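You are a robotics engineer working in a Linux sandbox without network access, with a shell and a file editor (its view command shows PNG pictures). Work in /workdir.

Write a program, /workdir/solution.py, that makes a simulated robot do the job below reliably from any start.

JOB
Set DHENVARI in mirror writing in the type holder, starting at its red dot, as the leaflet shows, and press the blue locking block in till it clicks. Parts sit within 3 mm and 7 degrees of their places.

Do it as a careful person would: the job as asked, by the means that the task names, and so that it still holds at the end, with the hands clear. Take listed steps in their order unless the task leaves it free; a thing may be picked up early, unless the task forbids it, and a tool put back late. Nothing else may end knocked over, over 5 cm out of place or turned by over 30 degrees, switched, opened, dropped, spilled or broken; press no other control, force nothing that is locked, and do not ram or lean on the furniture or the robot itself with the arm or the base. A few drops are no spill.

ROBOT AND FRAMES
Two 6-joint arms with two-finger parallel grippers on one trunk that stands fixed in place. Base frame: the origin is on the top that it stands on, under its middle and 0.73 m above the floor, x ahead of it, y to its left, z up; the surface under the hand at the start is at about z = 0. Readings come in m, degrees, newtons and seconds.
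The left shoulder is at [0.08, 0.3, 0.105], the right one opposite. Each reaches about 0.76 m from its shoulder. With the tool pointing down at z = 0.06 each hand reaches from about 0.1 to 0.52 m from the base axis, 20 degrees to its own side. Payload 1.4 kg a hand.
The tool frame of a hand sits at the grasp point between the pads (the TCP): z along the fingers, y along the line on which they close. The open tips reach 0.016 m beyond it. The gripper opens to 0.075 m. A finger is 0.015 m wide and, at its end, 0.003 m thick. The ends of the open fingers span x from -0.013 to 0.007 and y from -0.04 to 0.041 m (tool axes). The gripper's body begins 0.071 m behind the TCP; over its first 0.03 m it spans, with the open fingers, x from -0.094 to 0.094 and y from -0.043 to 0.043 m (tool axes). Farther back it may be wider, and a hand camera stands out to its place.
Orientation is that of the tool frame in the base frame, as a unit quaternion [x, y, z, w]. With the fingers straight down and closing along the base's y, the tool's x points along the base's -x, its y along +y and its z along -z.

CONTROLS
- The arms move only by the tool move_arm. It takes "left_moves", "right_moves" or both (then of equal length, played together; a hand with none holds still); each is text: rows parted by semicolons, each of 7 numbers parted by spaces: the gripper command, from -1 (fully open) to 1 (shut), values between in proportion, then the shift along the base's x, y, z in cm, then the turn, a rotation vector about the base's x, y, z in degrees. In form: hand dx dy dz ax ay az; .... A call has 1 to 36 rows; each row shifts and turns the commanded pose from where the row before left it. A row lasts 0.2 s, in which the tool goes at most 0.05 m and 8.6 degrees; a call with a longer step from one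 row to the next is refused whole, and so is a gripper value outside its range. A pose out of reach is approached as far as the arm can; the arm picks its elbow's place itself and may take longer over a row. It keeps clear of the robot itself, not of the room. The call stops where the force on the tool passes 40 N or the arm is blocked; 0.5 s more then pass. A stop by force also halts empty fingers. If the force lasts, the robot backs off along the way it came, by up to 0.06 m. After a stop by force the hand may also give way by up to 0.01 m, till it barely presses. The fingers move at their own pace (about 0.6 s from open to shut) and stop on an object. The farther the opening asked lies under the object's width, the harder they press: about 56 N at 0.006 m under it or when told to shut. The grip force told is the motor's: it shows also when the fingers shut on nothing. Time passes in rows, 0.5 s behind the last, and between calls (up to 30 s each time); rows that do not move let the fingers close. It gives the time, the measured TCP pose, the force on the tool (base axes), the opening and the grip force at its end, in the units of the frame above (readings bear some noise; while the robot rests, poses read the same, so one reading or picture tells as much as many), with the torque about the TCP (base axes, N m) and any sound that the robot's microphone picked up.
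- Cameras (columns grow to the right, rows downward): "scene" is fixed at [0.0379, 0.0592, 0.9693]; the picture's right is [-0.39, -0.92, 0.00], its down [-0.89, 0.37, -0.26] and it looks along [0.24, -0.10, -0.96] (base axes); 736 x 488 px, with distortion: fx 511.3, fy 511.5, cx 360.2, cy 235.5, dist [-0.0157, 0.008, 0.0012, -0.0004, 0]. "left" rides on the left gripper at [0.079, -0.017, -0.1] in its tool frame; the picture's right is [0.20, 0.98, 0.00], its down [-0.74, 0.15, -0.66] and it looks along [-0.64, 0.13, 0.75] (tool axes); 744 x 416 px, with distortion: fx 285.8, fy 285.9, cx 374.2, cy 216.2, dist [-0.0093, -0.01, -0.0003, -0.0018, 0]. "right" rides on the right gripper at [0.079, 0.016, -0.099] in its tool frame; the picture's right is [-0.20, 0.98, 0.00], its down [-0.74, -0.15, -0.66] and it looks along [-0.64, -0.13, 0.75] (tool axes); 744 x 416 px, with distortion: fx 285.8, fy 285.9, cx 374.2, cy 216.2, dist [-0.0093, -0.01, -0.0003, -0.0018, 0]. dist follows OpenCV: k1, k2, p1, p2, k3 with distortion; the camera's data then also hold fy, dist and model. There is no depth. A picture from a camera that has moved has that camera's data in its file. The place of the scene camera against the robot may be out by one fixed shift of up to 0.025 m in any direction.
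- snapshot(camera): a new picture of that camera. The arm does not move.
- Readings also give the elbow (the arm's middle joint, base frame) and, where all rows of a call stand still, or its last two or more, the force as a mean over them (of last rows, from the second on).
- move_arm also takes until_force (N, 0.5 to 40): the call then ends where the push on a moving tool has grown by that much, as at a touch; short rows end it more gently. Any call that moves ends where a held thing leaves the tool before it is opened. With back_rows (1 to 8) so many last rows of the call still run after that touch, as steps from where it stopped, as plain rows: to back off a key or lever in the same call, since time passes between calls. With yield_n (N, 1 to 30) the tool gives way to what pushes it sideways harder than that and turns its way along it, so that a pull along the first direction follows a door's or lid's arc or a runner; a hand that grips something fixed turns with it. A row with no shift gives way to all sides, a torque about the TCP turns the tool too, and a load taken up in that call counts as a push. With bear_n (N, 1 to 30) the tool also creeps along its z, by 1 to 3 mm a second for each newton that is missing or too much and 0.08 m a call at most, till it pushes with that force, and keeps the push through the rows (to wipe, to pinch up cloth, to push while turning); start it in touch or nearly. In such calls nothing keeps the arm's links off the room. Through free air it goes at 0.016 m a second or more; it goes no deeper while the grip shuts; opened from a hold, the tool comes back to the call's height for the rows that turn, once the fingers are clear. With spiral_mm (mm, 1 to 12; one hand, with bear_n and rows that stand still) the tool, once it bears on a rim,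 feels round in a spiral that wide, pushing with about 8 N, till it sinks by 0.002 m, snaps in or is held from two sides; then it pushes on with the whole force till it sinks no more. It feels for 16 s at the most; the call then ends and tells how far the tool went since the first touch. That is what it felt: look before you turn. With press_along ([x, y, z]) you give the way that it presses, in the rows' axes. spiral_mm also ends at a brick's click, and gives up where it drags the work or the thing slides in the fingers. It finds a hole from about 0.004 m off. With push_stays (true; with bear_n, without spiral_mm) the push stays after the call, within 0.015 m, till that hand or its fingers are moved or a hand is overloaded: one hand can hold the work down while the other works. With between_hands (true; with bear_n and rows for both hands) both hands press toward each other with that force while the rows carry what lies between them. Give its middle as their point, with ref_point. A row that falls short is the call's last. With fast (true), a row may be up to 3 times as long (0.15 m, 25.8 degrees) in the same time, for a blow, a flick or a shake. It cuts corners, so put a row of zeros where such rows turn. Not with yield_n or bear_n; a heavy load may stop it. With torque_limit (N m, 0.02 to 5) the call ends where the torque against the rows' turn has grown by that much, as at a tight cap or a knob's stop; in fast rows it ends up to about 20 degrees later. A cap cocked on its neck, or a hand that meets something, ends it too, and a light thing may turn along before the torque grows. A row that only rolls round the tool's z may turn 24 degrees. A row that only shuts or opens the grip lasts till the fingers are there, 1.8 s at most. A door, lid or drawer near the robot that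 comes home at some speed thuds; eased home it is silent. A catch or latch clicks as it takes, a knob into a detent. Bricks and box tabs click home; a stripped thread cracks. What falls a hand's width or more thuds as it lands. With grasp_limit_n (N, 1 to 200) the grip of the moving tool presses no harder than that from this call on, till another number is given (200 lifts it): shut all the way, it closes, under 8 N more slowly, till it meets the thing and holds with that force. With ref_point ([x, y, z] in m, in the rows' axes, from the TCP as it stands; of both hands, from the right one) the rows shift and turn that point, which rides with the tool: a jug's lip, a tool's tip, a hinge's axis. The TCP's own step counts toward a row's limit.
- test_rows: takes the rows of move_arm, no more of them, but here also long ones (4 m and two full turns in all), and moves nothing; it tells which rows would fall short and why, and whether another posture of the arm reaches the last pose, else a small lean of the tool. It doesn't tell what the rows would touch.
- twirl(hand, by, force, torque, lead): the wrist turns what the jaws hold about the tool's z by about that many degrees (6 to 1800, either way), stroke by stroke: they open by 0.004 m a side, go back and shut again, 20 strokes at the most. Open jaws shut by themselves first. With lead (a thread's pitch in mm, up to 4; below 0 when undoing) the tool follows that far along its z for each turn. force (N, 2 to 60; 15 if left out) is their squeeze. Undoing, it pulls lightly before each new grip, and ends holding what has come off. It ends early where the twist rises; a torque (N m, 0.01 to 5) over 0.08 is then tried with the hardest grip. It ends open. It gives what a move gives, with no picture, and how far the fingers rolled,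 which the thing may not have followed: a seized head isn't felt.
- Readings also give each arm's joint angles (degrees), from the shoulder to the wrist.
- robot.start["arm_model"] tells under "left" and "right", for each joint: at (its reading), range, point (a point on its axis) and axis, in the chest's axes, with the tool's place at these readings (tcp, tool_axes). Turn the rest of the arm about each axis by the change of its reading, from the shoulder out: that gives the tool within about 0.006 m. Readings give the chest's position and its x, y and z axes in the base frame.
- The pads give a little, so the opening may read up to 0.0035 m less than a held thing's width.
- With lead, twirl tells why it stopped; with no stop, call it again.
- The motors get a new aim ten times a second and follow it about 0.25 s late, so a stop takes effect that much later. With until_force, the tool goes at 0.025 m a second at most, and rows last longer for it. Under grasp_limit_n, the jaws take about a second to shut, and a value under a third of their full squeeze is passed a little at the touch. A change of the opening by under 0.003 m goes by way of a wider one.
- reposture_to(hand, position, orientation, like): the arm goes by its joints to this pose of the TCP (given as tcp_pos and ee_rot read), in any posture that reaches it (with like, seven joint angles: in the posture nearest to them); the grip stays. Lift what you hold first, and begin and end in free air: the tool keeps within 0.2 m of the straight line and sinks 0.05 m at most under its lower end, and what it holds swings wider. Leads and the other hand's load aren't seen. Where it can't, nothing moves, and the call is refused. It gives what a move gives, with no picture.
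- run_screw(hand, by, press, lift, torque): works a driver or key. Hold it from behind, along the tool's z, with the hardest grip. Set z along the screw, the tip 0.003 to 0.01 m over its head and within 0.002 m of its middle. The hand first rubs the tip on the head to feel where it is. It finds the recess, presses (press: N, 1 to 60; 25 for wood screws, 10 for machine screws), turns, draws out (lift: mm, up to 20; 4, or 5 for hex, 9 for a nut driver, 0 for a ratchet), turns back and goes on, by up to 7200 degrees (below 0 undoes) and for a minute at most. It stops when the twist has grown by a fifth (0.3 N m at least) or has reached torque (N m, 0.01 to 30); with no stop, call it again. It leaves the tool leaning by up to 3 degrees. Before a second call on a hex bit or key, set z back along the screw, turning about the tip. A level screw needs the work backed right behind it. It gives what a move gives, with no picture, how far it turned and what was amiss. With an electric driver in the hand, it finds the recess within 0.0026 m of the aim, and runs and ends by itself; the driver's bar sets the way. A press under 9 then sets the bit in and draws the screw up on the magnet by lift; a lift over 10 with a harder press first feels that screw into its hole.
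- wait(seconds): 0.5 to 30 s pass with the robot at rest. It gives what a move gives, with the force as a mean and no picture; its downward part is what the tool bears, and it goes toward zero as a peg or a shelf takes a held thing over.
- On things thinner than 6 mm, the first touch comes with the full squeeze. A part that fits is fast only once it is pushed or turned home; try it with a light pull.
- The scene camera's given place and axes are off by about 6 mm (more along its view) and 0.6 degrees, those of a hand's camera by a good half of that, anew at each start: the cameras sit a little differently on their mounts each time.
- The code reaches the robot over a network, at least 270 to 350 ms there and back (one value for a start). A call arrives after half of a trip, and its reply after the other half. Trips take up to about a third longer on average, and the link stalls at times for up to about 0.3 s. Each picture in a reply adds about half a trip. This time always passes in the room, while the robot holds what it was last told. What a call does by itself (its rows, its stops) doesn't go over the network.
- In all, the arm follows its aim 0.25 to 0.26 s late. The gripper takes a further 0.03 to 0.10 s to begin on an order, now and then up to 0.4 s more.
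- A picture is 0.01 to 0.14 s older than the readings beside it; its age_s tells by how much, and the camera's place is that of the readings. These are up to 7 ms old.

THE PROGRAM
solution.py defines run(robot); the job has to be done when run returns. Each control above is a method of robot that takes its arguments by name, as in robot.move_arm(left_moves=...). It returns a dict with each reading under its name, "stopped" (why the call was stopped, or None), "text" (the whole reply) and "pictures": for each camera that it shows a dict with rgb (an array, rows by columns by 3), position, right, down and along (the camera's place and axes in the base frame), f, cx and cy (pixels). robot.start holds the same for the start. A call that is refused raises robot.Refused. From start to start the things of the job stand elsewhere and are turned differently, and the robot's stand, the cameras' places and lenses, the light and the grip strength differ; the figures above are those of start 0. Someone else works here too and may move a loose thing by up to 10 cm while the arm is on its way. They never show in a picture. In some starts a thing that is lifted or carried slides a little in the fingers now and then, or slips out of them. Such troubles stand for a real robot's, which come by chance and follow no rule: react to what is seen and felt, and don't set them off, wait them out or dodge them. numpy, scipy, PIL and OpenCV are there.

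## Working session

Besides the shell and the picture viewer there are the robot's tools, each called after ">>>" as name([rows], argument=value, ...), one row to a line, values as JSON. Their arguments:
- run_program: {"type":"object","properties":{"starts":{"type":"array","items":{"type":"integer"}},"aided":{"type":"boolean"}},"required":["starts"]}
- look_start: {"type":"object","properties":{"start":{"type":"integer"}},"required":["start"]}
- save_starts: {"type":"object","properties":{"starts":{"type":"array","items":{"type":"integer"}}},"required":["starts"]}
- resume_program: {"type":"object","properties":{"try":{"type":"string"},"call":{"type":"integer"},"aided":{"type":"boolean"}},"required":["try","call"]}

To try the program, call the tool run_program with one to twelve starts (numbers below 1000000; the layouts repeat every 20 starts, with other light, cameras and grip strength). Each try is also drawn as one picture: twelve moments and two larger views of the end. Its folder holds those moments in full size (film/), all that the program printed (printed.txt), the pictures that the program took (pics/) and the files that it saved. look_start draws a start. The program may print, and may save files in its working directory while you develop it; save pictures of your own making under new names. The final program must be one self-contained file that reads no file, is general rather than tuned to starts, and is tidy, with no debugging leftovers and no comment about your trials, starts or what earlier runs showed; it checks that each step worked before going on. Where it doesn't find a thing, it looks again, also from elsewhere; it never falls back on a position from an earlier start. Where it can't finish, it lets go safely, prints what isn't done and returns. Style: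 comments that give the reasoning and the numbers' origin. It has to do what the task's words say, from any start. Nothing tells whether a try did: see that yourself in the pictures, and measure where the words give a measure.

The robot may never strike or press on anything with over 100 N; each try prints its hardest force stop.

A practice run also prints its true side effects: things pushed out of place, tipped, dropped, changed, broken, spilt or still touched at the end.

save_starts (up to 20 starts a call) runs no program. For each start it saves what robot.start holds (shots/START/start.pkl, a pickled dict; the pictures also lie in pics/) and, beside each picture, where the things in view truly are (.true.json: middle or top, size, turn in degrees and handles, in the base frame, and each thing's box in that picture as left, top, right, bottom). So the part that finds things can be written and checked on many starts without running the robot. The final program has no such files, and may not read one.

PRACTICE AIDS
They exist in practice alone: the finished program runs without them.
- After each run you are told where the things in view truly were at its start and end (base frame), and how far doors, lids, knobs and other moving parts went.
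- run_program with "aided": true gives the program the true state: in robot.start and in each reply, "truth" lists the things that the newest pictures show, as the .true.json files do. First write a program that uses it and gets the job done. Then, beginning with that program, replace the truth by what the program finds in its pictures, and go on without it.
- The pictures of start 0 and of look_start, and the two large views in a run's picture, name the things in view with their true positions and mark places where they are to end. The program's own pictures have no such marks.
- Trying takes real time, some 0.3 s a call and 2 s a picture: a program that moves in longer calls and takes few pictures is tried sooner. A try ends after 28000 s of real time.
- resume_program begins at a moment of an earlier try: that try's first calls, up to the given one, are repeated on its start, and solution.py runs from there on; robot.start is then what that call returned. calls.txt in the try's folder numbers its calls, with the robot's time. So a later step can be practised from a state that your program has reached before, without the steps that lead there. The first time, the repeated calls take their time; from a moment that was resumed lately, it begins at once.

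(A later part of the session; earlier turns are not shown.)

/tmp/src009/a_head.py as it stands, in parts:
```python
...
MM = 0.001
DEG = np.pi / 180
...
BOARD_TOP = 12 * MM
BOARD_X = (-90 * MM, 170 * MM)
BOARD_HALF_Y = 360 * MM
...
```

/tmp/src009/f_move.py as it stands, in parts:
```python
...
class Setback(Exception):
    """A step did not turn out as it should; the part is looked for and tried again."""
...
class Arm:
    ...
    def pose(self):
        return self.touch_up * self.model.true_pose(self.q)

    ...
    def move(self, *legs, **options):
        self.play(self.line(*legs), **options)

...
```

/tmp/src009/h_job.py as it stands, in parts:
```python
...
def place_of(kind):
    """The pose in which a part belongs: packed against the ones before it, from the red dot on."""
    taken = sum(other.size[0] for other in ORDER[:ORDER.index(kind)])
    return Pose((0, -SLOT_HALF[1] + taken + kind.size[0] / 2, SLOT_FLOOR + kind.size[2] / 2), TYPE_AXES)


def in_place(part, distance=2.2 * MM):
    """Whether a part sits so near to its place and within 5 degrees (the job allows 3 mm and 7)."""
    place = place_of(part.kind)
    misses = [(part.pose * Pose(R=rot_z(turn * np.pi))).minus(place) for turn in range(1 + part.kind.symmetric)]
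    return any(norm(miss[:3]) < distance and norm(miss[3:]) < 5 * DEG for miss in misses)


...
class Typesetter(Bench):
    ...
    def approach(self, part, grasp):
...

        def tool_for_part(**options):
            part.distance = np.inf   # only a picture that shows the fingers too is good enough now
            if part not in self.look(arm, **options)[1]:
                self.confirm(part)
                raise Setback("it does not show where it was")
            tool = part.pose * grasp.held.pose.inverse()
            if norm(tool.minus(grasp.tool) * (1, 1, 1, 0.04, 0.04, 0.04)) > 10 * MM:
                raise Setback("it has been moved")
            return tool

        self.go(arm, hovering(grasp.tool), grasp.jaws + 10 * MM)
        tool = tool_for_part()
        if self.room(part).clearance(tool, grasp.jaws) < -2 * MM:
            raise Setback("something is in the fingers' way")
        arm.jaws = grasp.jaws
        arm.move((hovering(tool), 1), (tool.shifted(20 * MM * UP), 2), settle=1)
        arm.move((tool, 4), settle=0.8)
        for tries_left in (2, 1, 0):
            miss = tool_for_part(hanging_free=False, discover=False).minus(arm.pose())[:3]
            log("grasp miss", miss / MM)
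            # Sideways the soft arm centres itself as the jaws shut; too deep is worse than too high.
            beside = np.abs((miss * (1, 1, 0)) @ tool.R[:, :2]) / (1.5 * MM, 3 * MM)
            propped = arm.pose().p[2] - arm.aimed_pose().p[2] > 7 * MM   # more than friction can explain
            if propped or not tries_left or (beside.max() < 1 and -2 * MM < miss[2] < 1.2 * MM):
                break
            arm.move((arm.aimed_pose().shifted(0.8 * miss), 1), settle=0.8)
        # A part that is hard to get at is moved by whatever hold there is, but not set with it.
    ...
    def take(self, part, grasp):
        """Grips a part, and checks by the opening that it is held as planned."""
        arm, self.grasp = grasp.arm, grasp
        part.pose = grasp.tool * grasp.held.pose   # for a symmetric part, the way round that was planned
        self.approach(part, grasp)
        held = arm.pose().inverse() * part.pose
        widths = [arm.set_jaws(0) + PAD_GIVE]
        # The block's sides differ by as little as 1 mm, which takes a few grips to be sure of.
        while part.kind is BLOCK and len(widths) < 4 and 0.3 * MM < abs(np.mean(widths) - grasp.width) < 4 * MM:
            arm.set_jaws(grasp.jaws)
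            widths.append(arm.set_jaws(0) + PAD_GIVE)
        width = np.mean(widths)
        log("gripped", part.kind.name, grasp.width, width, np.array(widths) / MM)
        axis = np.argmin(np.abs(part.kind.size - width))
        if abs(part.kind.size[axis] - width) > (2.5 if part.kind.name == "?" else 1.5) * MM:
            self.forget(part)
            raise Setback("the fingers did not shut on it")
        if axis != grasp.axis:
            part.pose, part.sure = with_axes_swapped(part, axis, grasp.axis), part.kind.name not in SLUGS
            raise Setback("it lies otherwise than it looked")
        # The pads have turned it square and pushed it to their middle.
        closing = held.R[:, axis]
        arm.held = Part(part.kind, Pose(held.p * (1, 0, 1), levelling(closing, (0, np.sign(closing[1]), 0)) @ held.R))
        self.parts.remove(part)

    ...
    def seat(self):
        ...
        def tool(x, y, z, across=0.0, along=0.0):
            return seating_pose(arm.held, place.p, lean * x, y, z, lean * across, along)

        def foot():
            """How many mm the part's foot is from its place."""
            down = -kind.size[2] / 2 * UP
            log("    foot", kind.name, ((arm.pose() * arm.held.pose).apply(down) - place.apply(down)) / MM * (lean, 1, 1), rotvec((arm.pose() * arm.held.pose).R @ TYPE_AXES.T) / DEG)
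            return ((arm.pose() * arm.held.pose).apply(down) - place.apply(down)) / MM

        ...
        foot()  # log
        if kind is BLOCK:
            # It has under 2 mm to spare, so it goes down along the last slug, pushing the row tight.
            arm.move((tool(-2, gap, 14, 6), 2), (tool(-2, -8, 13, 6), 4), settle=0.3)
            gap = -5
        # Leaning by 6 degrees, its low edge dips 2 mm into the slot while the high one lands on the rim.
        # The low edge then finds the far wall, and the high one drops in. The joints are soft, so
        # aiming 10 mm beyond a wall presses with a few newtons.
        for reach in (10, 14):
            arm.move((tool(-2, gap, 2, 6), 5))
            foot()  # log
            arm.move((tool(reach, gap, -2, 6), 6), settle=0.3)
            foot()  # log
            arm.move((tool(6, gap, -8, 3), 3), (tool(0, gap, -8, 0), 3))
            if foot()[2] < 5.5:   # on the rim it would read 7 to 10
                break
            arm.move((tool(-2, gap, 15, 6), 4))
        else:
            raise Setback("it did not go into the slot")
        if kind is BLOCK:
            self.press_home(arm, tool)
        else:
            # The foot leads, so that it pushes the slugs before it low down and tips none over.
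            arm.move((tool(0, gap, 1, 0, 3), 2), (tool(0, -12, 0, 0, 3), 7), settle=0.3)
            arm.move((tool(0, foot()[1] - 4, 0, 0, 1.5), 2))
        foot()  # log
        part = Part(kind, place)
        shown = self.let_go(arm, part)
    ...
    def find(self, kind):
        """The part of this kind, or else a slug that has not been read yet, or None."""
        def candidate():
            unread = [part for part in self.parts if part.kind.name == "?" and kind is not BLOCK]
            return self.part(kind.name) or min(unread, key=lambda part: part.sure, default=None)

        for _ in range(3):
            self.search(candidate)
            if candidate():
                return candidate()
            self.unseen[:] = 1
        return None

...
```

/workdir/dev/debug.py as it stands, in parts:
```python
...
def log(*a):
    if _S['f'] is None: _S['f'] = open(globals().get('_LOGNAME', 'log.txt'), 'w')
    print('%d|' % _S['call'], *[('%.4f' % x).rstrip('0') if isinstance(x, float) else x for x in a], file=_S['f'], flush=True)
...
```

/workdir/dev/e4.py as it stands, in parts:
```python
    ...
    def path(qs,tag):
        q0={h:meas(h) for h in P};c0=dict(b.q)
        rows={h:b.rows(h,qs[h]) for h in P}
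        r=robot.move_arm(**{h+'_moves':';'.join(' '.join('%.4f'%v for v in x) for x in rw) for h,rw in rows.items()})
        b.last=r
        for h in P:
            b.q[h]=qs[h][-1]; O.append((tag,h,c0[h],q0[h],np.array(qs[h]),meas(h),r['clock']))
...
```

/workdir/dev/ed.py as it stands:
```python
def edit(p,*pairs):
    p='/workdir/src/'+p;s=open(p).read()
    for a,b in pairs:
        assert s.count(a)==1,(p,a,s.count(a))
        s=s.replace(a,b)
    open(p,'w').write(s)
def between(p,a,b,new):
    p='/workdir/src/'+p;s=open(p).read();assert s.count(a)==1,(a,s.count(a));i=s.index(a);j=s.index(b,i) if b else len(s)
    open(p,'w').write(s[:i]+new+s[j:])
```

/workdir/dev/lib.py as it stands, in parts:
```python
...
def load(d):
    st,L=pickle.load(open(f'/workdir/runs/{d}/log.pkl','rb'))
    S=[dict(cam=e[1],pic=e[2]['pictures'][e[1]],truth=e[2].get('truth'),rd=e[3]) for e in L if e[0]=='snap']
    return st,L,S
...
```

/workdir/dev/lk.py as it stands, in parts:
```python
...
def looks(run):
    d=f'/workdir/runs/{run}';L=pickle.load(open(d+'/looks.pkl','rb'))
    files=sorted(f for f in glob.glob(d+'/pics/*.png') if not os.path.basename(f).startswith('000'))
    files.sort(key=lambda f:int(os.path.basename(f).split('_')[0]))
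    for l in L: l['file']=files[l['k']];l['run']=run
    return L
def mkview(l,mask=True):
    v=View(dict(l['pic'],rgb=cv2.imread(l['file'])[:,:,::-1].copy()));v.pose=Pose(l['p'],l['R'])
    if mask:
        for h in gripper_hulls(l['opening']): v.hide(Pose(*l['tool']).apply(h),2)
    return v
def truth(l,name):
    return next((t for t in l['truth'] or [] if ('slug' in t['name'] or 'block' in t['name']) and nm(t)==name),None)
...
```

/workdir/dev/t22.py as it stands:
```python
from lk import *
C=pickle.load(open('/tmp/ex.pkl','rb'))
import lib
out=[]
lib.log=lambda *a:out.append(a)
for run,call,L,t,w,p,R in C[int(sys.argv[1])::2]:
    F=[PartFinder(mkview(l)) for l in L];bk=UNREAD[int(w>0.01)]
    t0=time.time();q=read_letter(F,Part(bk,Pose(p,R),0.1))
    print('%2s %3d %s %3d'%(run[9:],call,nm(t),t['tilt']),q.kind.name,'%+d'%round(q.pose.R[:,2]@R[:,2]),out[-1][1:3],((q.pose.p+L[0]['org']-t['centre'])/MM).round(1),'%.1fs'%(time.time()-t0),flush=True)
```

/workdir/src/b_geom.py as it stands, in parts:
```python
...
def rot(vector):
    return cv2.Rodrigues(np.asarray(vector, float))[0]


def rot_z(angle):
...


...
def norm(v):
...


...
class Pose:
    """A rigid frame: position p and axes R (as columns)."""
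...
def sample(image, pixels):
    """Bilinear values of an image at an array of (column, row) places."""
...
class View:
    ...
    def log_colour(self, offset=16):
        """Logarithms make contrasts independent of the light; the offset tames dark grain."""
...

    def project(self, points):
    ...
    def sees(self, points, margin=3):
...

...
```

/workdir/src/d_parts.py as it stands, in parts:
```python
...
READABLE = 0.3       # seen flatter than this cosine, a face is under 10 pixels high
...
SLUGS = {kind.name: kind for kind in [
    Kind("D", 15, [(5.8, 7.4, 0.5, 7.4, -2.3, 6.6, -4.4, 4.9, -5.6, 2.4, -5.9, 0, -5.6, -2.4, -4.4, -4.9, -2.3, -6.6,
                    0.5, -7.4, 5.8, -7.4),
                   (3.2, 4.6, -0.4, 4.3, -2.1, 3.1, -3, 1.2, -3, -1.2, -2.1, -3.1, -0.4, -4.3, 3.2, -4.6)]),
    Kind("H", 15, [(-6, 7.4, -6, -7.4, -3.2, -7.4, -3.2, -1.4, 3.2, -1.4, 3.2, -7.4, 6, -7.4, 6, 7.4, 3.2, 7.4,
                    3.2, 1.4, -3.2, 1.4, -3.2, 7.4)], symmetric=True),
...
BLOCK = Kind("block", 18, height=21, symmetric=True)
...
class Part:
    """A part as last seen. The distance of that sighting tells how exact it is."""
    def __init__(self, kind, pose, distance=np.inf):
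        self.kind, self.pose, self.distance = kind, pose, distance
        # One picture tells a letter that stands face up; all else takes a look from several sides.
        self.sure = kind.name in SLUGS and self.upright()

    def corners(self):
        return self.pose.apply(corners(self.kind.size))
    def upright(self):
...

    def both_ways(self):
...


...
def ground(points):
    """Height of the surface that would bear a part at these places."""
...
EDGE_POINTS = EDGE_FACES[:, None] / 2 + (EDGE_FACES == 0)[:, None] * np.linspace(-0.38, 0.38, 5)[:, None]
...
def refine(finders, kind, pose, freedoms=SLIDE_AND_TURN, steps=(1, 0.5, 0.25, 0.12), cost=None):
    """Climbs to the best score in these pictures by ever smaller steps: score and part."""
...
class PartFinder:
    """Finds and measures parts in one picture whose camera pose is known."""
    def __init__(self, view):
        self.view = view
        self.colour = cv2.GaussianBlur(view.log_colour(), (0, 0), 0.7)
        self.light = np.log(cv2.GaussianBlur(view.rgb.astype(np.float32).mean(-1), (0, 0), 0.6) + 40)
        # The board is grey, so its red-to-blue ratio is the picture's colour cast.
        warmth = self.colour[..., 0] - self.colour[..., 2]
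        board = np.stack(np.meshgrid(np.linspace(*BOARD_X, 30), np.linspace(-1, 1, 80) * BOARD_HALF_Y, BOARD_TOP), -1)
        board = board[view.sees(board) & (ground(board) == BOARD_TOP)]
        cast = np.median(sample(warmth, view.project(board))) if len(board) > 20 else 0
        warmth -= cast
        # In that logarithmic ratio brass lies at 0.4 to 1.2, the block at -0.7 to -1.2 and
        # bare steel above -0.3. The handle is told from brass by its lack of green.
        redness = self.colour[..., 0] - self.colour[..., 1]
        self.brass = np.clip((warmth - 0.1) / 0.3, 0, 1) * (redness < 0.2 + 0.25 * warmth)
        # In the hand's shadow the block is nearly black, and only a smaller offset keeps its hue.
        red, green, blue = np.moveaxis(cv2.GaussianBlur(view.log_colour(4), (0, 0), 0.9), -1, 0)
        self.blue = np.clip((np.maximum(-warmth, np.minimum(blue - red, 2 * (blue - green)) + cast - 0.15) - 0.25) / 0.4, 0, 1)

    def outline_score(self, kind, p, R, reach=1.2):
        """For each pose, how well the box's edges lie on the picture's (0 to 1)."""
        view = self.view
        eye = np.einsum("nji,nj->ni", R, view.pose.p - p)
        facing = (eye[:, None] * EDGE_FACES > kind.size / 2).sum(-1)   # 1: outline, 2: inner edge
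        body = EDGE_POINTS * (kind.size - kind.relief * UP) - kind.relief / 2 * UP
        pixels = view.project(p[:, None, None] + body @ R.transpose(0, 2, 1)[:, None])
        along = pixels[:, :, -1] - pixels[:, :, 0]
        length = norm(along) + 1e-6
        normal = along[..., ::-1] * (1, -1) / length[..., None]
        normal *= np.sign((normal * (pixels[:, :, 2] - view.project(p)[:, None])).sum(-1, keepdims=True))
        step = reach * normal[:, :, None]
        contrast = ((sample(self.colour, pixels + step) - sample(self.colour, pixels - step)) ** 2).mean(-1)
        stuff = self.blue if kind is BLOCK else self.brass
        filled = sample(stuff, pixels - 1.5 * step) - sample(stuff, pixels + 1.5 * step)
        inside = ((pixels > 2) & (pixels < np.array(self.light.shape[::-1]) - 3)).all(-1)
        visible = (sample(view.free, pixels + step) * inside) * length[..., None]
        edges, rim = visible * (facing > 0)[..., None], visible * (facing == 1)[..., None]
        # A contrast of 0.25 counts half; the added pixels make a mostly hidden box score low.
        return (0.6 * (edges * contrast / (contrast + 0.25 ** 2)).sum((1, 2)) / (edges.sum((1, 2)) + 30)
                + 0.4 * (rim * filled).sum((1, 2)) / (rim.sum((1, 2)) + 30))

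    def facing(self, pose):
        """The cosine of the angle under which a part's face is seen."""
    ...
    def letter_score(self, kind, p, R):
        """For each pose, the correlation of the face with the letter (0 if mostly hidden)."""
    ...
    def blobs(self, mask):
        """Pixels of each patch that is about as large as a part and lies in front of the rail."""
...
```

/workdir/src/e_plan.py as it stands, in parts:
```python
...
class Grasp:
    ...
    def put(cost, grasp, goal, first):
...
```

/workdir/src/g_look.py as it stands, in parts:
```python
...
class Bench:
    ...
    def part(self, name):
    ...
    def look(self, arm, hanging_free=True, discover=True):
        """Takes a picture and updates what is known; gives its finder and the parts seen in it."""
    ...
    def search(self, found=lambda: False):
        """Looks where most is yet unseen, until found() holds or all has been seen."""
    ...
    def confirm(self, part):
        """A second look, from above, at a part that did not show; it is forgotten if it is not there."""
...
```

```bash
cd /workdir; export OMP_NUM_THREADS=1 OPENBLAS_NUM_THREADS=1; cat > /tmp/e1.py <<'E'
import sys;sys.path.insert(0,'/workdir/dev')
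from ed import *
between('d_parts.py','        # Edges alone mix up sides that differ by 4 to 6 mm.','    match, part = max(guesses','''        # Edges alone now and then mix up sides that differ by 4 to 6 mm, and a glint is like an I.
        misfit = np.abs(np.abs(turn) @ kind.size - box.kind.size).max() / MM
        if misfit < 6.5:
            p, R = pose.p + shifts @ R[:, :2].T, np.tile(R, (len(shifts), 1, 1))
            match = max(finder.letter_score(kind, p, R).max() for finder in finders)
            guesses.append((match - 0.08 * (misfit > 3) - 0.07 * (kind.name == "I"), Part(kind, pose, box.distance)))
''')
between('d_parts.py','    if match > 0.8:   # plain','    return max(box.both_ways()','''    if match > 0.82:   # plain faces reach 0.7 with what they mirror
        return refine(finders, part.kind, part.pose)[1] if part.upright() else part

    def likelihood(end):
        if max(finder.facing(end.pose) for finder in finders) < READABLE:
            return 0.75   # an end that nobody saw is likelier than one that could not be read
        return max(match for match, guess in guesses if guess.pose.R[:, 2] @ end.pose.R[:, 2] > 0.9) - end.upright()

''')
E
python /tmp/e1.py; cd dev;  (python t22.py 0 >/tmp/a0 & python t22.py 1 >/tmp/a1; wait); sort -n /tmp/a0 /tmp/a1 | sed 's/np.float64//' | grep "?"; cat > t24.py <<'E'
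from lk import *
import lib
res=[]
for d in sorted(glob.glob('/workdir/runs/00[89]_start*'))[int(sys.argv[1])::2]:
    run=d.split('/')[-1]
    if not os.path.exists(d+'/looks.pkl'): continue
    for l in looks(run):
        t=truth(l,'block')
        if not t or l['held'] and l['held'][0]=='block' or l['org'] is None: continue
        c=np.array(t['centre'])-l['org']
        if norm(c-l['p'])>0.16 or t['tilt'] not in (0,90): continue
        v=mkview(l)
        if v.sees(c+EDGE_POINTS*BLOCK.size).mean()<0.6: continue
        R=rot_z(t['yaw']*DEG)@(rot([90*DEG,0,0]) if t['tilt']>45 else np.eye(3))
        f=PartFinder(v);new=f.blue
        w=f.colour[...,0]-f.colour[...,2]
        board = np.stack(np.meshgrid(np.linspace(*BOARD_X, 30), np.linspace(-1, 1, 80) * BOARD_HALF_Y, BOARD_TOP), -1)
        board = board[v.sees(board) & (ground(board) == BOARD_TOP)]
        w-=np.median(sample(w,v.project(board))) if len(board)>20 else 0
        old=np.clip((-w-0.25)/0.4,0,1);r=[]
        for b in (old,new):
            f.blue=b;s,p=refine([f],BLOCK,Pose(c,R),steps=(2,1,.5,.25));r+=[s,norm(p.pose.p-c)/MM,len(list(f.blobs(b*v.free>0.5)))]
        res.append((run,l['call'],*r))
pickle.dump(res,open('/tmp/r%s.pkl'%sys.argv[1],'wb'))
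E
(python t24.py 0 & python t24.py 1; wait); python -c "
import pickle,numpy as np
r=pickle.load(open('/tmp/r0.pkl','rb'))+pickle.load(open('/tmp/r1.pkl','rb'));a=np.array([x[2:] for x in r]);print(len(a));np.set_printoptions(precision=2,suppress=True)
print(np.percentile(a,[0,2,5,10,50,90,98,100],axis=0))
for x in sorted(r,key=lambda x:x[5])[:8]: print(x[:2],np.array(x[2:]))"
```

```text
 2  70 D  90 ? +1 ('D', (0.62)) [-0.  -0.3  0. ] 1.4s
 2  90 D  90 ? +1 ('D', (0.68)) [0.1 0.6 0. ] 0.9s
 2 265 V  90 ? -1 ('H', (0.57)) [-0.6  1.1  0. ] 1.0s
 6 105 I  90 ? +1 ('R', (0.71)) [ 0.1 -0.3  0. ] 0.3s
 6 324 I  90 ? +1 ('I', (0.59)) [0.2 0.9 0. ] 0.3s
 6 345 I 180 ? -1 ('I', (0.74)) [-0.5  0.8 -0. ] 0.4s
10 219 R  90 ? -1 ('R', (0.79)) [ 2.1 -0.7  0. ] 1.3s
16 131 H 180 ? -1 ('E', (0.61)) [ 0.  -0.5 -0. ] 1.4s
16 151 H 180 ? -1 ('E', (0.58)) [ 0.1  0.1 -0. ] 1.6s
17 110 E  90 ? -1 ('H', (0.67)) [0.1 0.9 1. ] 0.8s
17 188 H  90 ? +1 ('H', (0.61)) [ 0.2  0.6 -1. ] 0.8s
17 209 H 180 ? -1 ('E', (0.58)) [-0.  -0.6 -0. ] 1.3s
76
[[0.35 0.   0.   0.48 0.   0.  ]
 [0.38 0.12 0.   0.5  0.   0.5 ]
 [0.41 0.25 0.   0.52 0.25 1.  ]
 [0.43 0.3  0.5  0.54 0.25 1.  ]
 [0.7  0.95 1.   0.72 0.79 1.  ]
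 [0.8  3.35 1.   0.8  3.42 1.  ]
 [0.82 3.91 1.   0.82 4.38 1.  ]
 [0.85 4.01 1.   0.85 4.65 1.  ]]
('009_start10', 317) [0.49 0.75 1.   0.48 0.75 1.  ]
('009_start3', 365) [0.42 1.6  1.   0.5  1.41 1.  ]
('009_start3', 357) [0.42 1.25 1.   0.51 1.03 1.  ]
('009_start7', 265) [0.47 1.41 1.   0.51 1.25 1.  ]
('009_start4', 272) [0.53 0.25 1.   0.52 0.25 1.  ]
('009_start3', 275) [0.35 4.01 0.   0.53 4.65 0.  ]
('009_start3', 342) [0.54 0.25 1.   0.54 0.25 1.  ]
('009_start3', 300) [0.37 2.36 0.   0.54 4.24 0.  ]
```

```bash
cd /workdir; export OMP_NUM_THREADS=1 OPENBLAS_NUM_THREADS=1; cat > /tmp/e1.py <<'E'
import sys;sys.path.insert(0,'/workdir/dev')
from ed import *
between('d_parts.py','        red, green, blue = np.moveaxis(cv2.GaussianBlur(view.log_colour(4)','    def outline_score','''        red, green, blue = np.moveaxis(cv2.GaussianBlur(view.log_colour(4), (0, 0), 0.9), -1, 0)
        cold = np.maximum(-warmth, np.minimum(blue - red, 2 * (blue - green)) + cast - 0.15)
        self.blue = np.clip((cold - 0.25) / 0.4, 0, 1)

''')
edit('d_parts.py',('''        self.sure = kind.name in SLUGS and self.upright()
''','''        self.sure = kind.name in SLUGS and self.upright()
        self.shy = False   # whether it has failed to show in the hand's shadow although it was there
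'''))
edit('h_job.py',
('''    """Whether a part sits so near to its place and within 5 degrees (the job allows 3 mm and 7)."""
    place = place_of(part.kind)
''','''    """Whether a part sits so near to its place and within 5 degrees (the job allows 3 mm and 7)."""
    place = place_of(part.kind)
    place.p[1] += np.clip(part.pose.p[1] - place.p[1], 0, 1.5 * MM)   # slack that the next part takes up
'''),
('''        def tool_for_part(**options):
            part.distance = np.inf   # only a picture that shows the fingers too is good enough now
            if part not in self.look(arm, **options)[1]:
                self.confirm(part)
                raise''','''        def tool_for_part(close):
            part.distance = np.inf   # only a picture that shows the fingers too is good enough now
            if part not in self.look(arm, hanging_free=not close, discover=not close)[1] and not (close and part.shy):
                part.shy = self.confirm(part) and close
                raise'''),
('tool = tool_for_part()','tool = tool_for_part(close=False)'),
('tool_for_part(hanging_free=False, discover=False)','tool_for_part(close=True)'),
('''        width = np.mean(widths)
''','''        width = np.mean(widths)
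        width -= np.clip(width - grasp.width, 0, grasp.span - grasp.width)   # a skew part may be held by its corners
'''),
('''            self.search(candidate)
''','''            # All parts are sought, since a lost one may lie where the next is to be put.
            self.search(lambda: candidate() and len(self.parts) > len(SLUGS))
'''))
between('h_job.py','        for reach in (10, 14):','        else:\n            raise Setback("it did not go','''        start = -2
        for tries_left in range(5, -1, -1):
            arm.move((tool(start, gap, 2, 6), 5))
            # Over more than 3 mm of rim it would stick, so it is rather lifted and set down nearer.
            short = -1.2 - lean * foot()[0]
            if abs(short) < 2 or foot()[2] < 7.5 or tries_left in (0, 2):
                arm.move((tool(start + 12, gap, -1, 6), 6), settle=0.3)
                foot()  # log
                arm.move((tool(6, gap, -8, 3), 3), (tool(0, gap, -8, 0), 3))
                if foot()[2] < 5.5:   # on the rim it would read 7 to 10
                    break
            start += np.clip(short, -2.5, 2.5)
            arm.move((tool(start, gap, 15, 6), 4))
''')
edit('h_job.py',('''            log("    foot", kind.name,''','''            log_once("    foot", kind.name,'''))
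E
python /tmp/e1.py; cat dev/debug.py; sed -n 1,75p src/b_geom.py | grep -n "class Pose" -A14
```

```text
import time as _time, traceback as _tb, pickle as _pk
np.set_printoptions(precision=1, suppress=True, linewidth=200)
_S = dict(f=None, n=0, truth=None, org=None, rec=[], call=0)
def log(*a):
    if _S['f'] is None: _S['f'] = open(globals().get('_LOGNAME', 'log.txt'), 'w')
    print('%d|' % _S['call'], *[('%.4f' % x).rstrip('0') if isinstance(x, float) else x for x in a], file=_S['f'], flush=True)
def log_picture(reply):
    _S['truth'] = reply.get('truth'); _S['n'] += 1
def log_parts(b, seen, finder):
    out = []
    for p in seen:
        s = '%s(%.1f %.1f %.1f|%.0f %s|%.2f %.2f)' % (p.kind.name, *(p.pose.p * 1e3), np.degrees(np.arctan2(p.pose.R[1, 0], p.pose.R[0, 0])), 'up' if p.upright() else np.round(p.pose.R[:, 2], 1), *finder.scores(p))
        out.append(s)
    log('seen', ' '.join(out))
    if _S['truth'] and _S['org'] is not None:
        log('true', ' '.join('%s(%.0f %.0f %.0f|%.0f t%.0f)' % ('b' if 'block' in t['name'] else t['name'][7].upper(), *((np.array(t['centre']) - _S['org']) * 1e3), t['yaw'], t['tilt']) for t in _S['truth'] if ('slug' in t['name'] or 'block' in t['name']) and norm(np.array(t['centre']) - _S['org'] - finder.view.pose.p) < 0.27))
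class _Proxy:
    def __init__(s, r): s._r = r; s.start = r.start; s.Refused = r.Refused
    def __getattr__(s, name):
        def f(**kw):
            r = getattr(s._r, name)(**kw); _S['call'] += 1
            c = dict(r)
            if c.get('pictures'): c['pictures'] = {k: {a: b for a, b in v.items() if a != 'rgb'} for k, v in c['pictures'].items()}
            _S['rec'].append((name, kw, c))
            extra = [k for k in c if k not in s.start and k not in ('taken', 'truth') and 'mean force' not in k and 'joints allow' not in k and 'stop' not in k]
            if extra: log('EXTRA', {k: c[k] for k in extra})
            return r
        return f
_LOOKS = []
def _locate(self, arm, view, cov, hanging_free=True, _old=Bench.locate):
    m = _old(self, arm, view, cov, hanging_free); tp = arm.pose(); last = _S['rec'][-1][2]
    _LOOKS.append(dict(k=_S['n'] - 1, call=_S['call'], pic=last['pictures'][arm.hand], p=view.pose.p.copy(), R=view.pose.R.copy(), truth=last.get('truth'), org=_S['org'], tool=(tp.p, tp.R), held=arm.held and (arm.held.kind.name, arm.held.pose.p, arm.held.pose.R), opening=arm.opening, matched=m, hand=arm.hand))
    return m
Bench.locate = _locate
_run = run
def run(robot):
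    for t in robot.start.get('truth') or []:
        if t['name'] == 'type kit board': _S['org'] = np.array([t['centre'][0] - .04, t['centre'][1], 0])
    t0 = _time.process_time()
    try: _run(_Proxy(robot))
    except Exception:
        log(_tb.format_exc()); print(_tb.format_exc()[-600:])
    finally:
        log('cpu', _time.process_time() - t0)
        if '_LOGNAME' not in globals(): _pk.dump((robot.start, _S['rec']), open('rec.pkl', 'wb')); _pk.dump(_LOOKS, open('looks.pkl', 'wb'))
30:class Pose:
31-    """A rigid frame: position p and axes R (as columns)."""
32-
33-    def __init__(self, p=(0, 0, 0), R=None):
34-        self.p = np.array(p, float)
35-        self.R = np.eye(3) if R is None else np.array(R, float)
36-
37-    def __mul__(self, other):
38-        return Pose(self.p + self.R @ other.p, self.R @ other.R)
39-
40-    def inverse(self):
41-        return Pose(-self.R.T @ self.p, self.R.T)
42-
43-    def apply(self, points):
44-        return np.asarray(points) @ self.R.T + self.p
```

```bash
cd /workdir && ls && wc -l src/*.py dev/debug.py && cat dev/debug.py && cat dev/build.py
```

```text
dev
pics
runs
shots
solution.py
src
start0
v
    28 src/a_head.py
   280 src/b_geom.py
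   162 src/c_arm.py
   358 src/d_parts.py
   260 src/e_plan.py
   168 src/f_move.py
   305 src/g_look.py
   313 src/h_job.py
    47 dev/debug.py
  1921 total


import time as _time, traceback as _tb, pickle as _pk
np.set_printoptions(precision=1, suppress=True, linewidth=200)
_S = dict(f=None, n=0, truth=None, org=None, rec=[], call=0)
def log(*a):
    if _S['f'] is None: _S['f'] = open(globals().get('_LOGNAME', 'log.txt'), 'w')
    print('%d|' % _S['call'], *[('%.4f' % x).rstrip('0') if isinstance(x, float) else x for x in a], file=_S['f'], flush=True)
def log_picture(reply):
    _S['truth'] = reply.get('truth'); _S['n'] += 1
def log_parts(b, seen, finder):
    out = []
    for p in seen:
        s = '%s(%.1f %.1f %.1f|%.0f %s|%.2f %.2f)' % (p.kind.name, *(p.pose.p * 1e3), np.degrees(np.arctan2(p.pose.R[1, 0], p.pose.R[0, 0])), 'up' if p.upright() else np.round(p.pose.R[:, 2], 1), *finder.scores(p))
        out.append(s)
    log('seen', ' '.join(out))
    if _S['truth'] and _S['org'] is not None:
        log('true', ' '.join('%s(%.0f %.0f %.0f|%.0f t%.0f)' % ('b' if 'block' in t['name'] else t['name'][7].upper(), *((np.array(t['centre']) - _S['org']) * 1e3), t['yaw'], t['tilt']) for t in _S['truth'] if ('slug' in t['name'] or 'block' in t['name']) and norm(np.array(t['centre']) - _S['org'] - finder.view.pose.p) < 0.27))
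class _Proxy:
    def __init__(s, r): s._r = r; s.start = r.start; s.Refused = r.Refused
    def __getattr__(s, name):
        def f(**kw):
            r = getattr(s._r, name)(**kw); _S['call'] += 1
            c = dict(r)
            if c.get('pictures'): c['pictures'] = {k: {a: b for a, b in v.items() if a != 'rgb'} for k, v in c['pictures'].items()}
            _S['rec'].append((name, kw, c))
            extra = [k for k in c if k not in s.start and k not in ('taken', 'truth') and 'mean force' not in k and 'joints allow' not in k and 'stop' not in k]
            if extra: log('EXTRA', {k: c[k] for k in extra})
            return r
        return f
_LOOKS = []
def _locate(self, arm, view, cov, hanging_free=True, _old=Bench.locate):
    m = _old(self, arm, view, cov, hanging_free); tp = arm.pose(); last = _S['rec'][-1][2]
    _LOOKS.append(dict(k=_S['n'] - 1, call=_S['call'], pic=last['pictures'][arm.hand], p=view.pose.p.copy(), R=view.pose.R.copy(), truth=last.get('truth'), org=_S['org'], tool=(tp.p, tp.R), held=arm.held and (arm.held.kind.name, arm.held.pose.p, arm.held.pose.R), opening=arm.opening, matched=m, hand=arm.hand))
    return m
Bench.locate = _locate
_run = run
def run(robot):
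    for t in robot.start.get('truth') or []:
        if t['name'] == 'type kit board': _S['org'] = np.array([t['centre'][0] - .04, t['centre'][1], 0])
    t0 = _time.process_time()
    try: _run(_Proxy(robot))
    except Exception:
        log(_tb.format_exc()); print(_tb.format_exc()[-600:])
    finally:
        log('cpu', _time.process_time() - t0)
        if '_LOGNAME' not in globals(): _pk.dump((robot.start, _S['rec']), open('rec.pkl', 'wb')); _pk.dump(_LOOKS, open('looks.pkl', 'wb'))
import glob,sys,re
s=''.join(open(f).read() for f in sorted(glob.glob('/workdir/src/*.py')))
if sys.argv[1]=='dev':
    s+=open('/workdir/dev/debug.py').read()
    for f in sys.argv[2:]: s+=open(f).read()
else: s=''.join(l for l in s.splitlines(True) if not re.match(r'\s*log(_\w+)?\(',l) and not l.endswith('  # log\n'))
compile(s,'solution.py','exec');open('/workdir/solution.py','w').write(s);print(len(s.splitlines()),'lines')
```

```bash
cd /workdir && cat src/h_job.py
```

```text
# ------------------------------------------------------------------------------- the job
WORD = "DHENVARI"
ORDER = [SLUGS[letter] for letter in WORD] + [BLOCK]
PAD_GIVE = 1 * MM    # by how much the opening reads less than the width of what is held (to 0.25 mm)
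HARDEST_PRESS = 32   # N; the catch takes at 10 to 25, and the robot stops itself at 40


def place_of(kind):
    """The pose in which a part belongs: packed against the ones before it, from the red dot on."""
    taken = sum(other.size[0] for other in ORDER[:ORDER.index(kind)])
    return Pose((0, -SLOT_HALF[1] + taken + kind.size[0] / 2, SLOT_FLOOR + kind.size[2] / 2), TYPE_AXES)


def in_place(part, distance=2.2 * MM):
    """Whether a part sits so near to its place and within 5 degrees (the job allows 3 mm and 7)."""
    place = place_of(part.kind)
    place.p[1] += np.clip(part.pose.p[1] - place.p[1], 0, 1.5 * MM)   # slack that the next part takes up
    misses = [(part.pose * Pose(R=rot_z(turn * np.pi))).minus(place) for turn in range(1 + part.kind.symmetric)]
    return any(norm(miss[:3]) < distance and norm(miss[3:]) < 5 * DEG for miss in misses)


def with_axes_swapped(part, first, second):
    """The pose of a box in the same place whose two sides of nearly equal length were mixed up."""
    R = part.pose.R.copy()
    R[:, [first, second]] = R[:, [second, first]] * (1, -1)
    R = R if R[2, 2] > -0.5 else R @ FACE_DOWN
    return Pose(part.pose.p + (half_height(part.kind, R) - half_height(part.kind, part.pose.R)) * UP, R)


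class Typesetter(Bench):
    def __init__(self, robot):
        super().__init__(robot)
        self.grasp = None      # the grasp last tried
        self.failed = []       # styles of the grasps that came to nothing
        self.chores = [self.find_kit, self.calibrate_arms, self.search]   # to be done before the next part

    def approach(self, part, grasp):
        """Brings the open fingers round a part, checking in pictures that it is still there."""
        arm = grasp.arm

        def tool_for_part(close):
            part.distance = np.inf   # only a picture that shows the fingers too is good enough now
            if part not in self.look(arm, hanging_free=not close, discover=not close)[1] and not (close and part.shy):
                part.shy = self.confirm(part) and close
                raise Setback("it does not show where it was")
            tool = part.pose * grasp.held.pose.inverse()
            if norm(tool.minus(grasp.tool) * (1, 1, 1, 0.04, 0.04, 0.04)) > 10 * MM:
                raise Setback("it has been moved")
            return tool

        self.go(arm, hovering(grasp.tool), grasp.jaws + 10 * MM)
        tool = tool_for_part(close=False)
        if self.room(part).clearance(tool, grasp.jaws) < -2 * MM:
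            raise Setback("something is in the fingers' way")
        arm.jaws = grasp.jaws
        arm.move((hovering(tool), 1), (tool.shifted(20 * MM * UP), 2), settle=1)
        arm.move((tool, 4), settle=0.8)
        for tries_left in (2, 1, 0):
            miss = tool_for_part(close=True).minus(arm.pose())[:3]
            log("grasp miss", miss / MM)
            # Sideways the soft arm centres itself as the jaws shut; too deep is worse than too high.
            beside = np.abs((miss * (1, 1, 0)) @ tool.R[:, :2]) / (1.5 * MM, 3 * MM)
            propped = arm.pose().p[2] - arm.aimed_pose().p[2] > 7 * MM   # more than friction can explain
            if propped or not tries_left or (beside.max() < 1 and -2 * MM < miss[2] < 1.2 * MM):
                break
            arm.move((arm.aimed_pose().shifted(0.8 * miss), 1), settle=0.8)
        # A part that is hard to get at is moved by whatever hold there is, but not set with it.
        if norm(miss) > (4 * MM if grasp.goal is None else 7.5 * MM):
            raise Setback("the fingers do not get round it")
        if propped:
            arm.move((arm.pose(), 2))

    def take(self, part, grasp):
        """Grips a part, and checks by the opening that it is held as planned."""
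        arm, self.grasp = grasp.arm, grasp
        part.pose = grasp.tool * grasp.held.pose   # for a symmetric part, the way round that was planned
        self.approach(part, grasp)
        held = arm.pose().inverse() * part.pose
        widths = [arm.set_jaws(0) + PAD_GIVE]
        # The block's sides differ by as little as 1 mm, which takes a few grips to be sure of.
        while part.kind is BLOCK and len(widths) < 4 and 0.3 * MM < abs(np.mean(widths) - grasp.width) < 4 * MM:
            arm.set_jaws(grasp.jaws)
            widths.append(arm.set_jaws(0) + PAD_GIVE)
        width = np.mean(widths)
        width -= np.clip(width - grasp.width, 0, grasp.span - grasp.width)   # a skew part may be held by its corners
        log("gripped", part.kind.name, grasp.width, width, np.array(widths) / MM)
        axis = np.argmin(np.abs(part.kind.size - width))
        if abs(part.kind.size[axis] - width) > (2.5 if part.kind.name == "?" else 1.5) * MM:
            self.forget(part)
            raise Setback("the fingers did not shut on it")
        if axis != grasp.axis:
            part.pose, part.sure = with_axes_swapped(part, axis, grasp.axis), part.kind.name not in SLUGS
            raise Setback("it lies otherwise than it looked")
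        # The pads have turned it square and pushed it to their middle.
        closing = held.R[:, axis]
        arm.held = Part(part.kind, Pose(held.p * (1, 0, 1), levelling(closing, (0, np.sign(closing[1]), 0)) @ held.R))
        self.parts.remove(part)

    def let_go(self, arm, part):
        """Opens the jaws on a part that is to rest so, and rises; tells whether a picture bears that out."""
        arm.held, part.sure = None, part.kind.name != "?"
        self.parts.append(part)
        arm.set_jaws(self.grasp.width + 14 * MM)
        arm.play(arm.rising() or [arm.aim])
        return part in self.look(arm)[1] or self.confirm(part)

    def put_down(self, goal):
        """Puts the held part on a free spot."""
        arm, spot = self.grasp.arm, goal[0]
        self.go(arm, hovering(put_pose(arm.held, *goal), arm.held))
        self.look(arm)
        tool = put_pose(arm.held, *goal)
        taken = any(norm((part.pose.p - spot)[:2]) < 35 * MM for part in self.parts)
        if taken or self.room().clearance(tool, self.grasp.jaws) < -2.5 * MM:
            raise Setback("the place to put it down is not free")
        arm.move((hovering(tool, arm.held), 1), (tool.shifted(8 * MM * UP), 3), (tool.shifted(-2 * MM * UP), 2),
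                 settle=0.6)
        # Let go, it drops onto the face that is nearest to level.
        kind, pose = arm.held.kind, arm.pose() * arm.held.pose
        up = max((sign * axis for axis in pose.R.T for sign in (-1, 1)), key=lambda axis: axis[2])
        R = levelling(up, UP) @ pose.R
        self.let_go(arm, Part(kind, Pose((*pose.p[:2], spot[2] + half_height(kind, R)), R)))

    def seat(self):
        """Sets the held part into the slot, which is only 1.4 mm wider, and brings it home."""
        arm, kind, lean = self.grasp.arm, self.grasp.held.kind, self.grasp.lean
        place = place_of(kind)

        def tool(x, y, z, across=0.0, along=0.0):
            return seating_pose(arm.held, place.p, lean * x, y, z, lean * across, along)

        def foot():
            """How many mm the part's foot is from its place."""
            down = -kind.size[2] / 2 * UP
            log_once("    foot", kind.name, ((arm.pose() * arm.held.pose).apply(down) - place.apply(down)) / MM * (lean, 1, 1), rotvec((arm.pose() * arm.held.pose).R @ TYPE_AXES.T) / DEG)
            return ((arm.pose() * arm.held.pose).apply(down) - place.apply(down)) / MM

        gap = 4 if kind is BLOCK else 6
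        self.go(arm, hovering(tool(-2, gap, 0, 6), arm.held))
        self.look(arm)
        arm.move((hovering(tool(-2, gap, 0, 6), arm.held), 1), (tool(-2, gap, 17, 6), 3), settle=1)
        self.look(arm, discover=False)
        self.chores, arm.clicked = [self.check_row], False
        foot()  # log
        if kind is BLOCK:
            # It has under 2 mm to spare, so it goes down along the last slug, pushing the row tight.
            arm.move((tool(-2, gap, 14, 6), 2), (tool(-2, -8, 13, 6), 4), settle=0.3)
            gap = -5
        # Leaning by 6 degrees, its low edge dips 2 mm into the slot while the high one lands on the rim.
        # The low edge then finds the far wall, and the high one drops in. The joints are soft, so
        # aiming 10 mm beyond a wall presses with a few newtons.
        start = -2
        for tries_left in range(5, -1, -1):
            arm.move((tool(start, gap, 2, 6), 5))
            # Over more than 3 mm of rim it would stick, so it is rather lifted and set down nearer.
            short = -1.2 - lean * foot()[0]
            if abs(short) < 2 or foot()[2] < 7.5 or tries_left in (0, 2):
                arm.move((tool(start + 12, gap, -1, 6), 6), settle=0.3)
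                foot()  # log
                arm.move((tool(6, gap, -8, 3), 3), (tool(0, gap, -8, 0), 3))
                if foot()[2] < 5.5:   # on the rim it would read 7 to 10
                    break
            start += np.clip(short, -2.5, 2.5)
            arm.move((tool(start, gap, 15, 6), 4))
        else:
            raise Setback("it did not go into the slot")
        if kind is BLOCK:
            self.press_home(arm, tool)
        else:
            # The foot leads, so that it pushes the slugs before it low down and tips none over.
            arm.move((tool(0, gap, 1, 0, 3), 2), (tool(0, -12, 0, 0, 3), 7), settle=0.3)
            arm.move((tool(0, foot()[1] - 4, 0, 0, 1.5), 2))
        foot()  # log
        part = Part(kind, place)
        shown = self.let_go(arm, part)
        log("set", kind.name, shown, part.pose.minus(place) / np.r_[[MM] * 3, [DEG] * 3])
        if not (arm.clicked if kind is BLOCK else shown and in_place(part)):
            raise Setback("it has not come to sit in its place")
        self.row.append(kind.name)
        self.chores = [self.check_row] if kind is BLOCK else []

    @staticmethod
    def press_home(arm, tool):
        """Aims ever deeper, about 0.8 N a millimetre at most, until the catch is heard."""
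        depth = 8
        while not arm.clicked and arm.force < HARDEST_PRESS and depth < 80:
            depth += min(HARDEST_PRESS + 2 - arm.force, 8)
            arm.move((tool(0, -2, -depth), 3))
        # A light pull would undo the catch again, so the hand keeps bearing down until it is open.
        arm.move((arm.pose().shifted(-5 * MM * UP), 4))
        if not arm.clicked:
            raise Setback("it did not click")

    def check_row(self):
        """Looks at the row from two sides, and cuts it back to before a part that neither bears out."""
        doubted = list(self.row)
        for azimuth in (130, 230, 180):
            if doubted:
                middle = np.mean([place_of(kind).p for kind in ORDER if kind.name in doubted], axis=0)
                for kind in ORDER[:len(self.row)]:
                    self.parts = [part for part in self.parts if part.kind is not kind] + [Part(kind, place_of(kind))]
                seen = self.look_from(middle, azimuth * DEG, 65 * DEG)[1]
                # The block has only its outline to be measured by, but its catch tells its place.
                good = [part.kind.name for part in seen if part.kind.name in doubted
                        and in_place(part, (4.5 if part.kind is BLOCK else 3) * MM)]
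                doubted = [name for name in doubted if name not in good]
        log("CHECK", self.row, doubted)
        for name in self.row[::-1] if doubted else []:
            self.forget(self.part(name))
            self.row.pop()
            if name == doubted[0]:
                break

    def find(self, kind):
        """The part of this kind, or else a slug that has not been read yet, or None."""
        def candidate():
            unread = [part for part in self.parts if part.kind.name == "?" and kind is not BLOCK]
            return self.part(kind.name) or min(unread, key=lambda part: part.sure, default=None)

        for _ in range(3):
            # All parts are sought, since a lost one may lie where the next is to be put.
            self.search(lambda: candidate() and len(self.parts) > len(SLUGS))
            if candidate():
                return candidate()
            self.unseen[:] = 1
        return None

    def free_hand(self):
        """After a setback: lets go of a doubtful grip, notes a lost part, or puts aside what is still held."""
        arm = self.grasp.arm
        if arm.held and arm.lost_hold():
            self.forget(Part(arm.held.kind, arm.pose()))
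            arm.held = None
        if arm.held:
            self.grasp.held = arm.held
            goal = plan_aside(self.room(), self.grasp, arm.pose().p)
            if goal is None:
                raise Setback("there is no place to put it down")
            self.put_down(goal)
        elif arm.jaws == 0:
            arm.set_jaws(self.grasp.jaws)

    def step(self, part, kind):
        """Does the next thing toward setting a part, which is of this kind or yet unread."""
        if not part.sure:
            self.examine(part)
            return
        if part.kind is kind and kind is not BLOCK and in_place(part):
            self.row.append(kind.name)
            return
        place = place_of(kind).p
        in_the_way = [other for other in self.parts if other is not part and other.kind.name not in self.row
                      and (np.abs(other.pose.p - place) < (0.035, 0.04, 1)).all()]
        part = max(in_the_way, key=lambda other: other.pose.p[1], default=part)
        room, target = self.room(part), place if part.kind is kind else None
        grasp = None if in_the_way else plan_move(self.arms, room, part, target, self.failed)
        grasp = grasp or plan_rescue(self.arms, room, part, self.failed)
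        if grasp is None:
            self.forget(part)
            raise Setback("there is no way to get hold of it")
        log("PLAN", part.kind.name, grasp.arm.hand, grasp.axis, grasp.tilt / DEG, grasp.jaws, grasp.span, grasp.lean, grasp.goal and (grasp.goal[0] / MM, round(grasp.goal[1] / DEG), round(grasp.goal[2] / DEG)))
        self.failed.append(grasp.style())
        self.take(part, grasp)
        if grasp.goal:
            self.put_down(grasp.goal)
        else:
            self.seat()
        self.failed.pop()

    def work(self):
        """Takes one step after another; what goes wrong is looked at afresh and tried another way."""
        setbacks = 0
        for _ in range(90):   # a smooth job takes 15 to 30 steps
            kind = ORDER[min(len(self.row), len(ORDER) - 1)]
            try:
                if self.grasp:
                    self.free_hand()
                if self.chores:
                    self.chores[0]()
                    self.chores.pop(0)
                    continue
                part = len(self.row) < len(ORDER) and setbacks < 20 and self.find(kind)
                if not part:
                    return
                self.step(part, kind)
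            except Setback as setback:
                setbacks += 1
                log("SETBACK", kind.name, setback)
                print(f"{kind.name}: {setback}")

    def withdraw(self):
        """Puts down whatever is still held, and takes both hands clear."""
        if self.grasp:
            with contextlib.suppress(Setback):
                self.free_hand()
        for arm in self.busy:
            with contextlib.suppress(Setback):
                self.park(arm)


def run(robot):
    setter = Typesetter(robot)
    try:
        setter.work()
    finally:
        setter.withdraw()
    missing = [kind.name for kind in ORDER[len(setter.row):]]
    if missing or setter.chores:
        print("Not done:", "still to be set are " + ", ".join(missing) if missing else "the last check")
    else:
        print(f"{WORD} is set, and the block has clicked in.")
```

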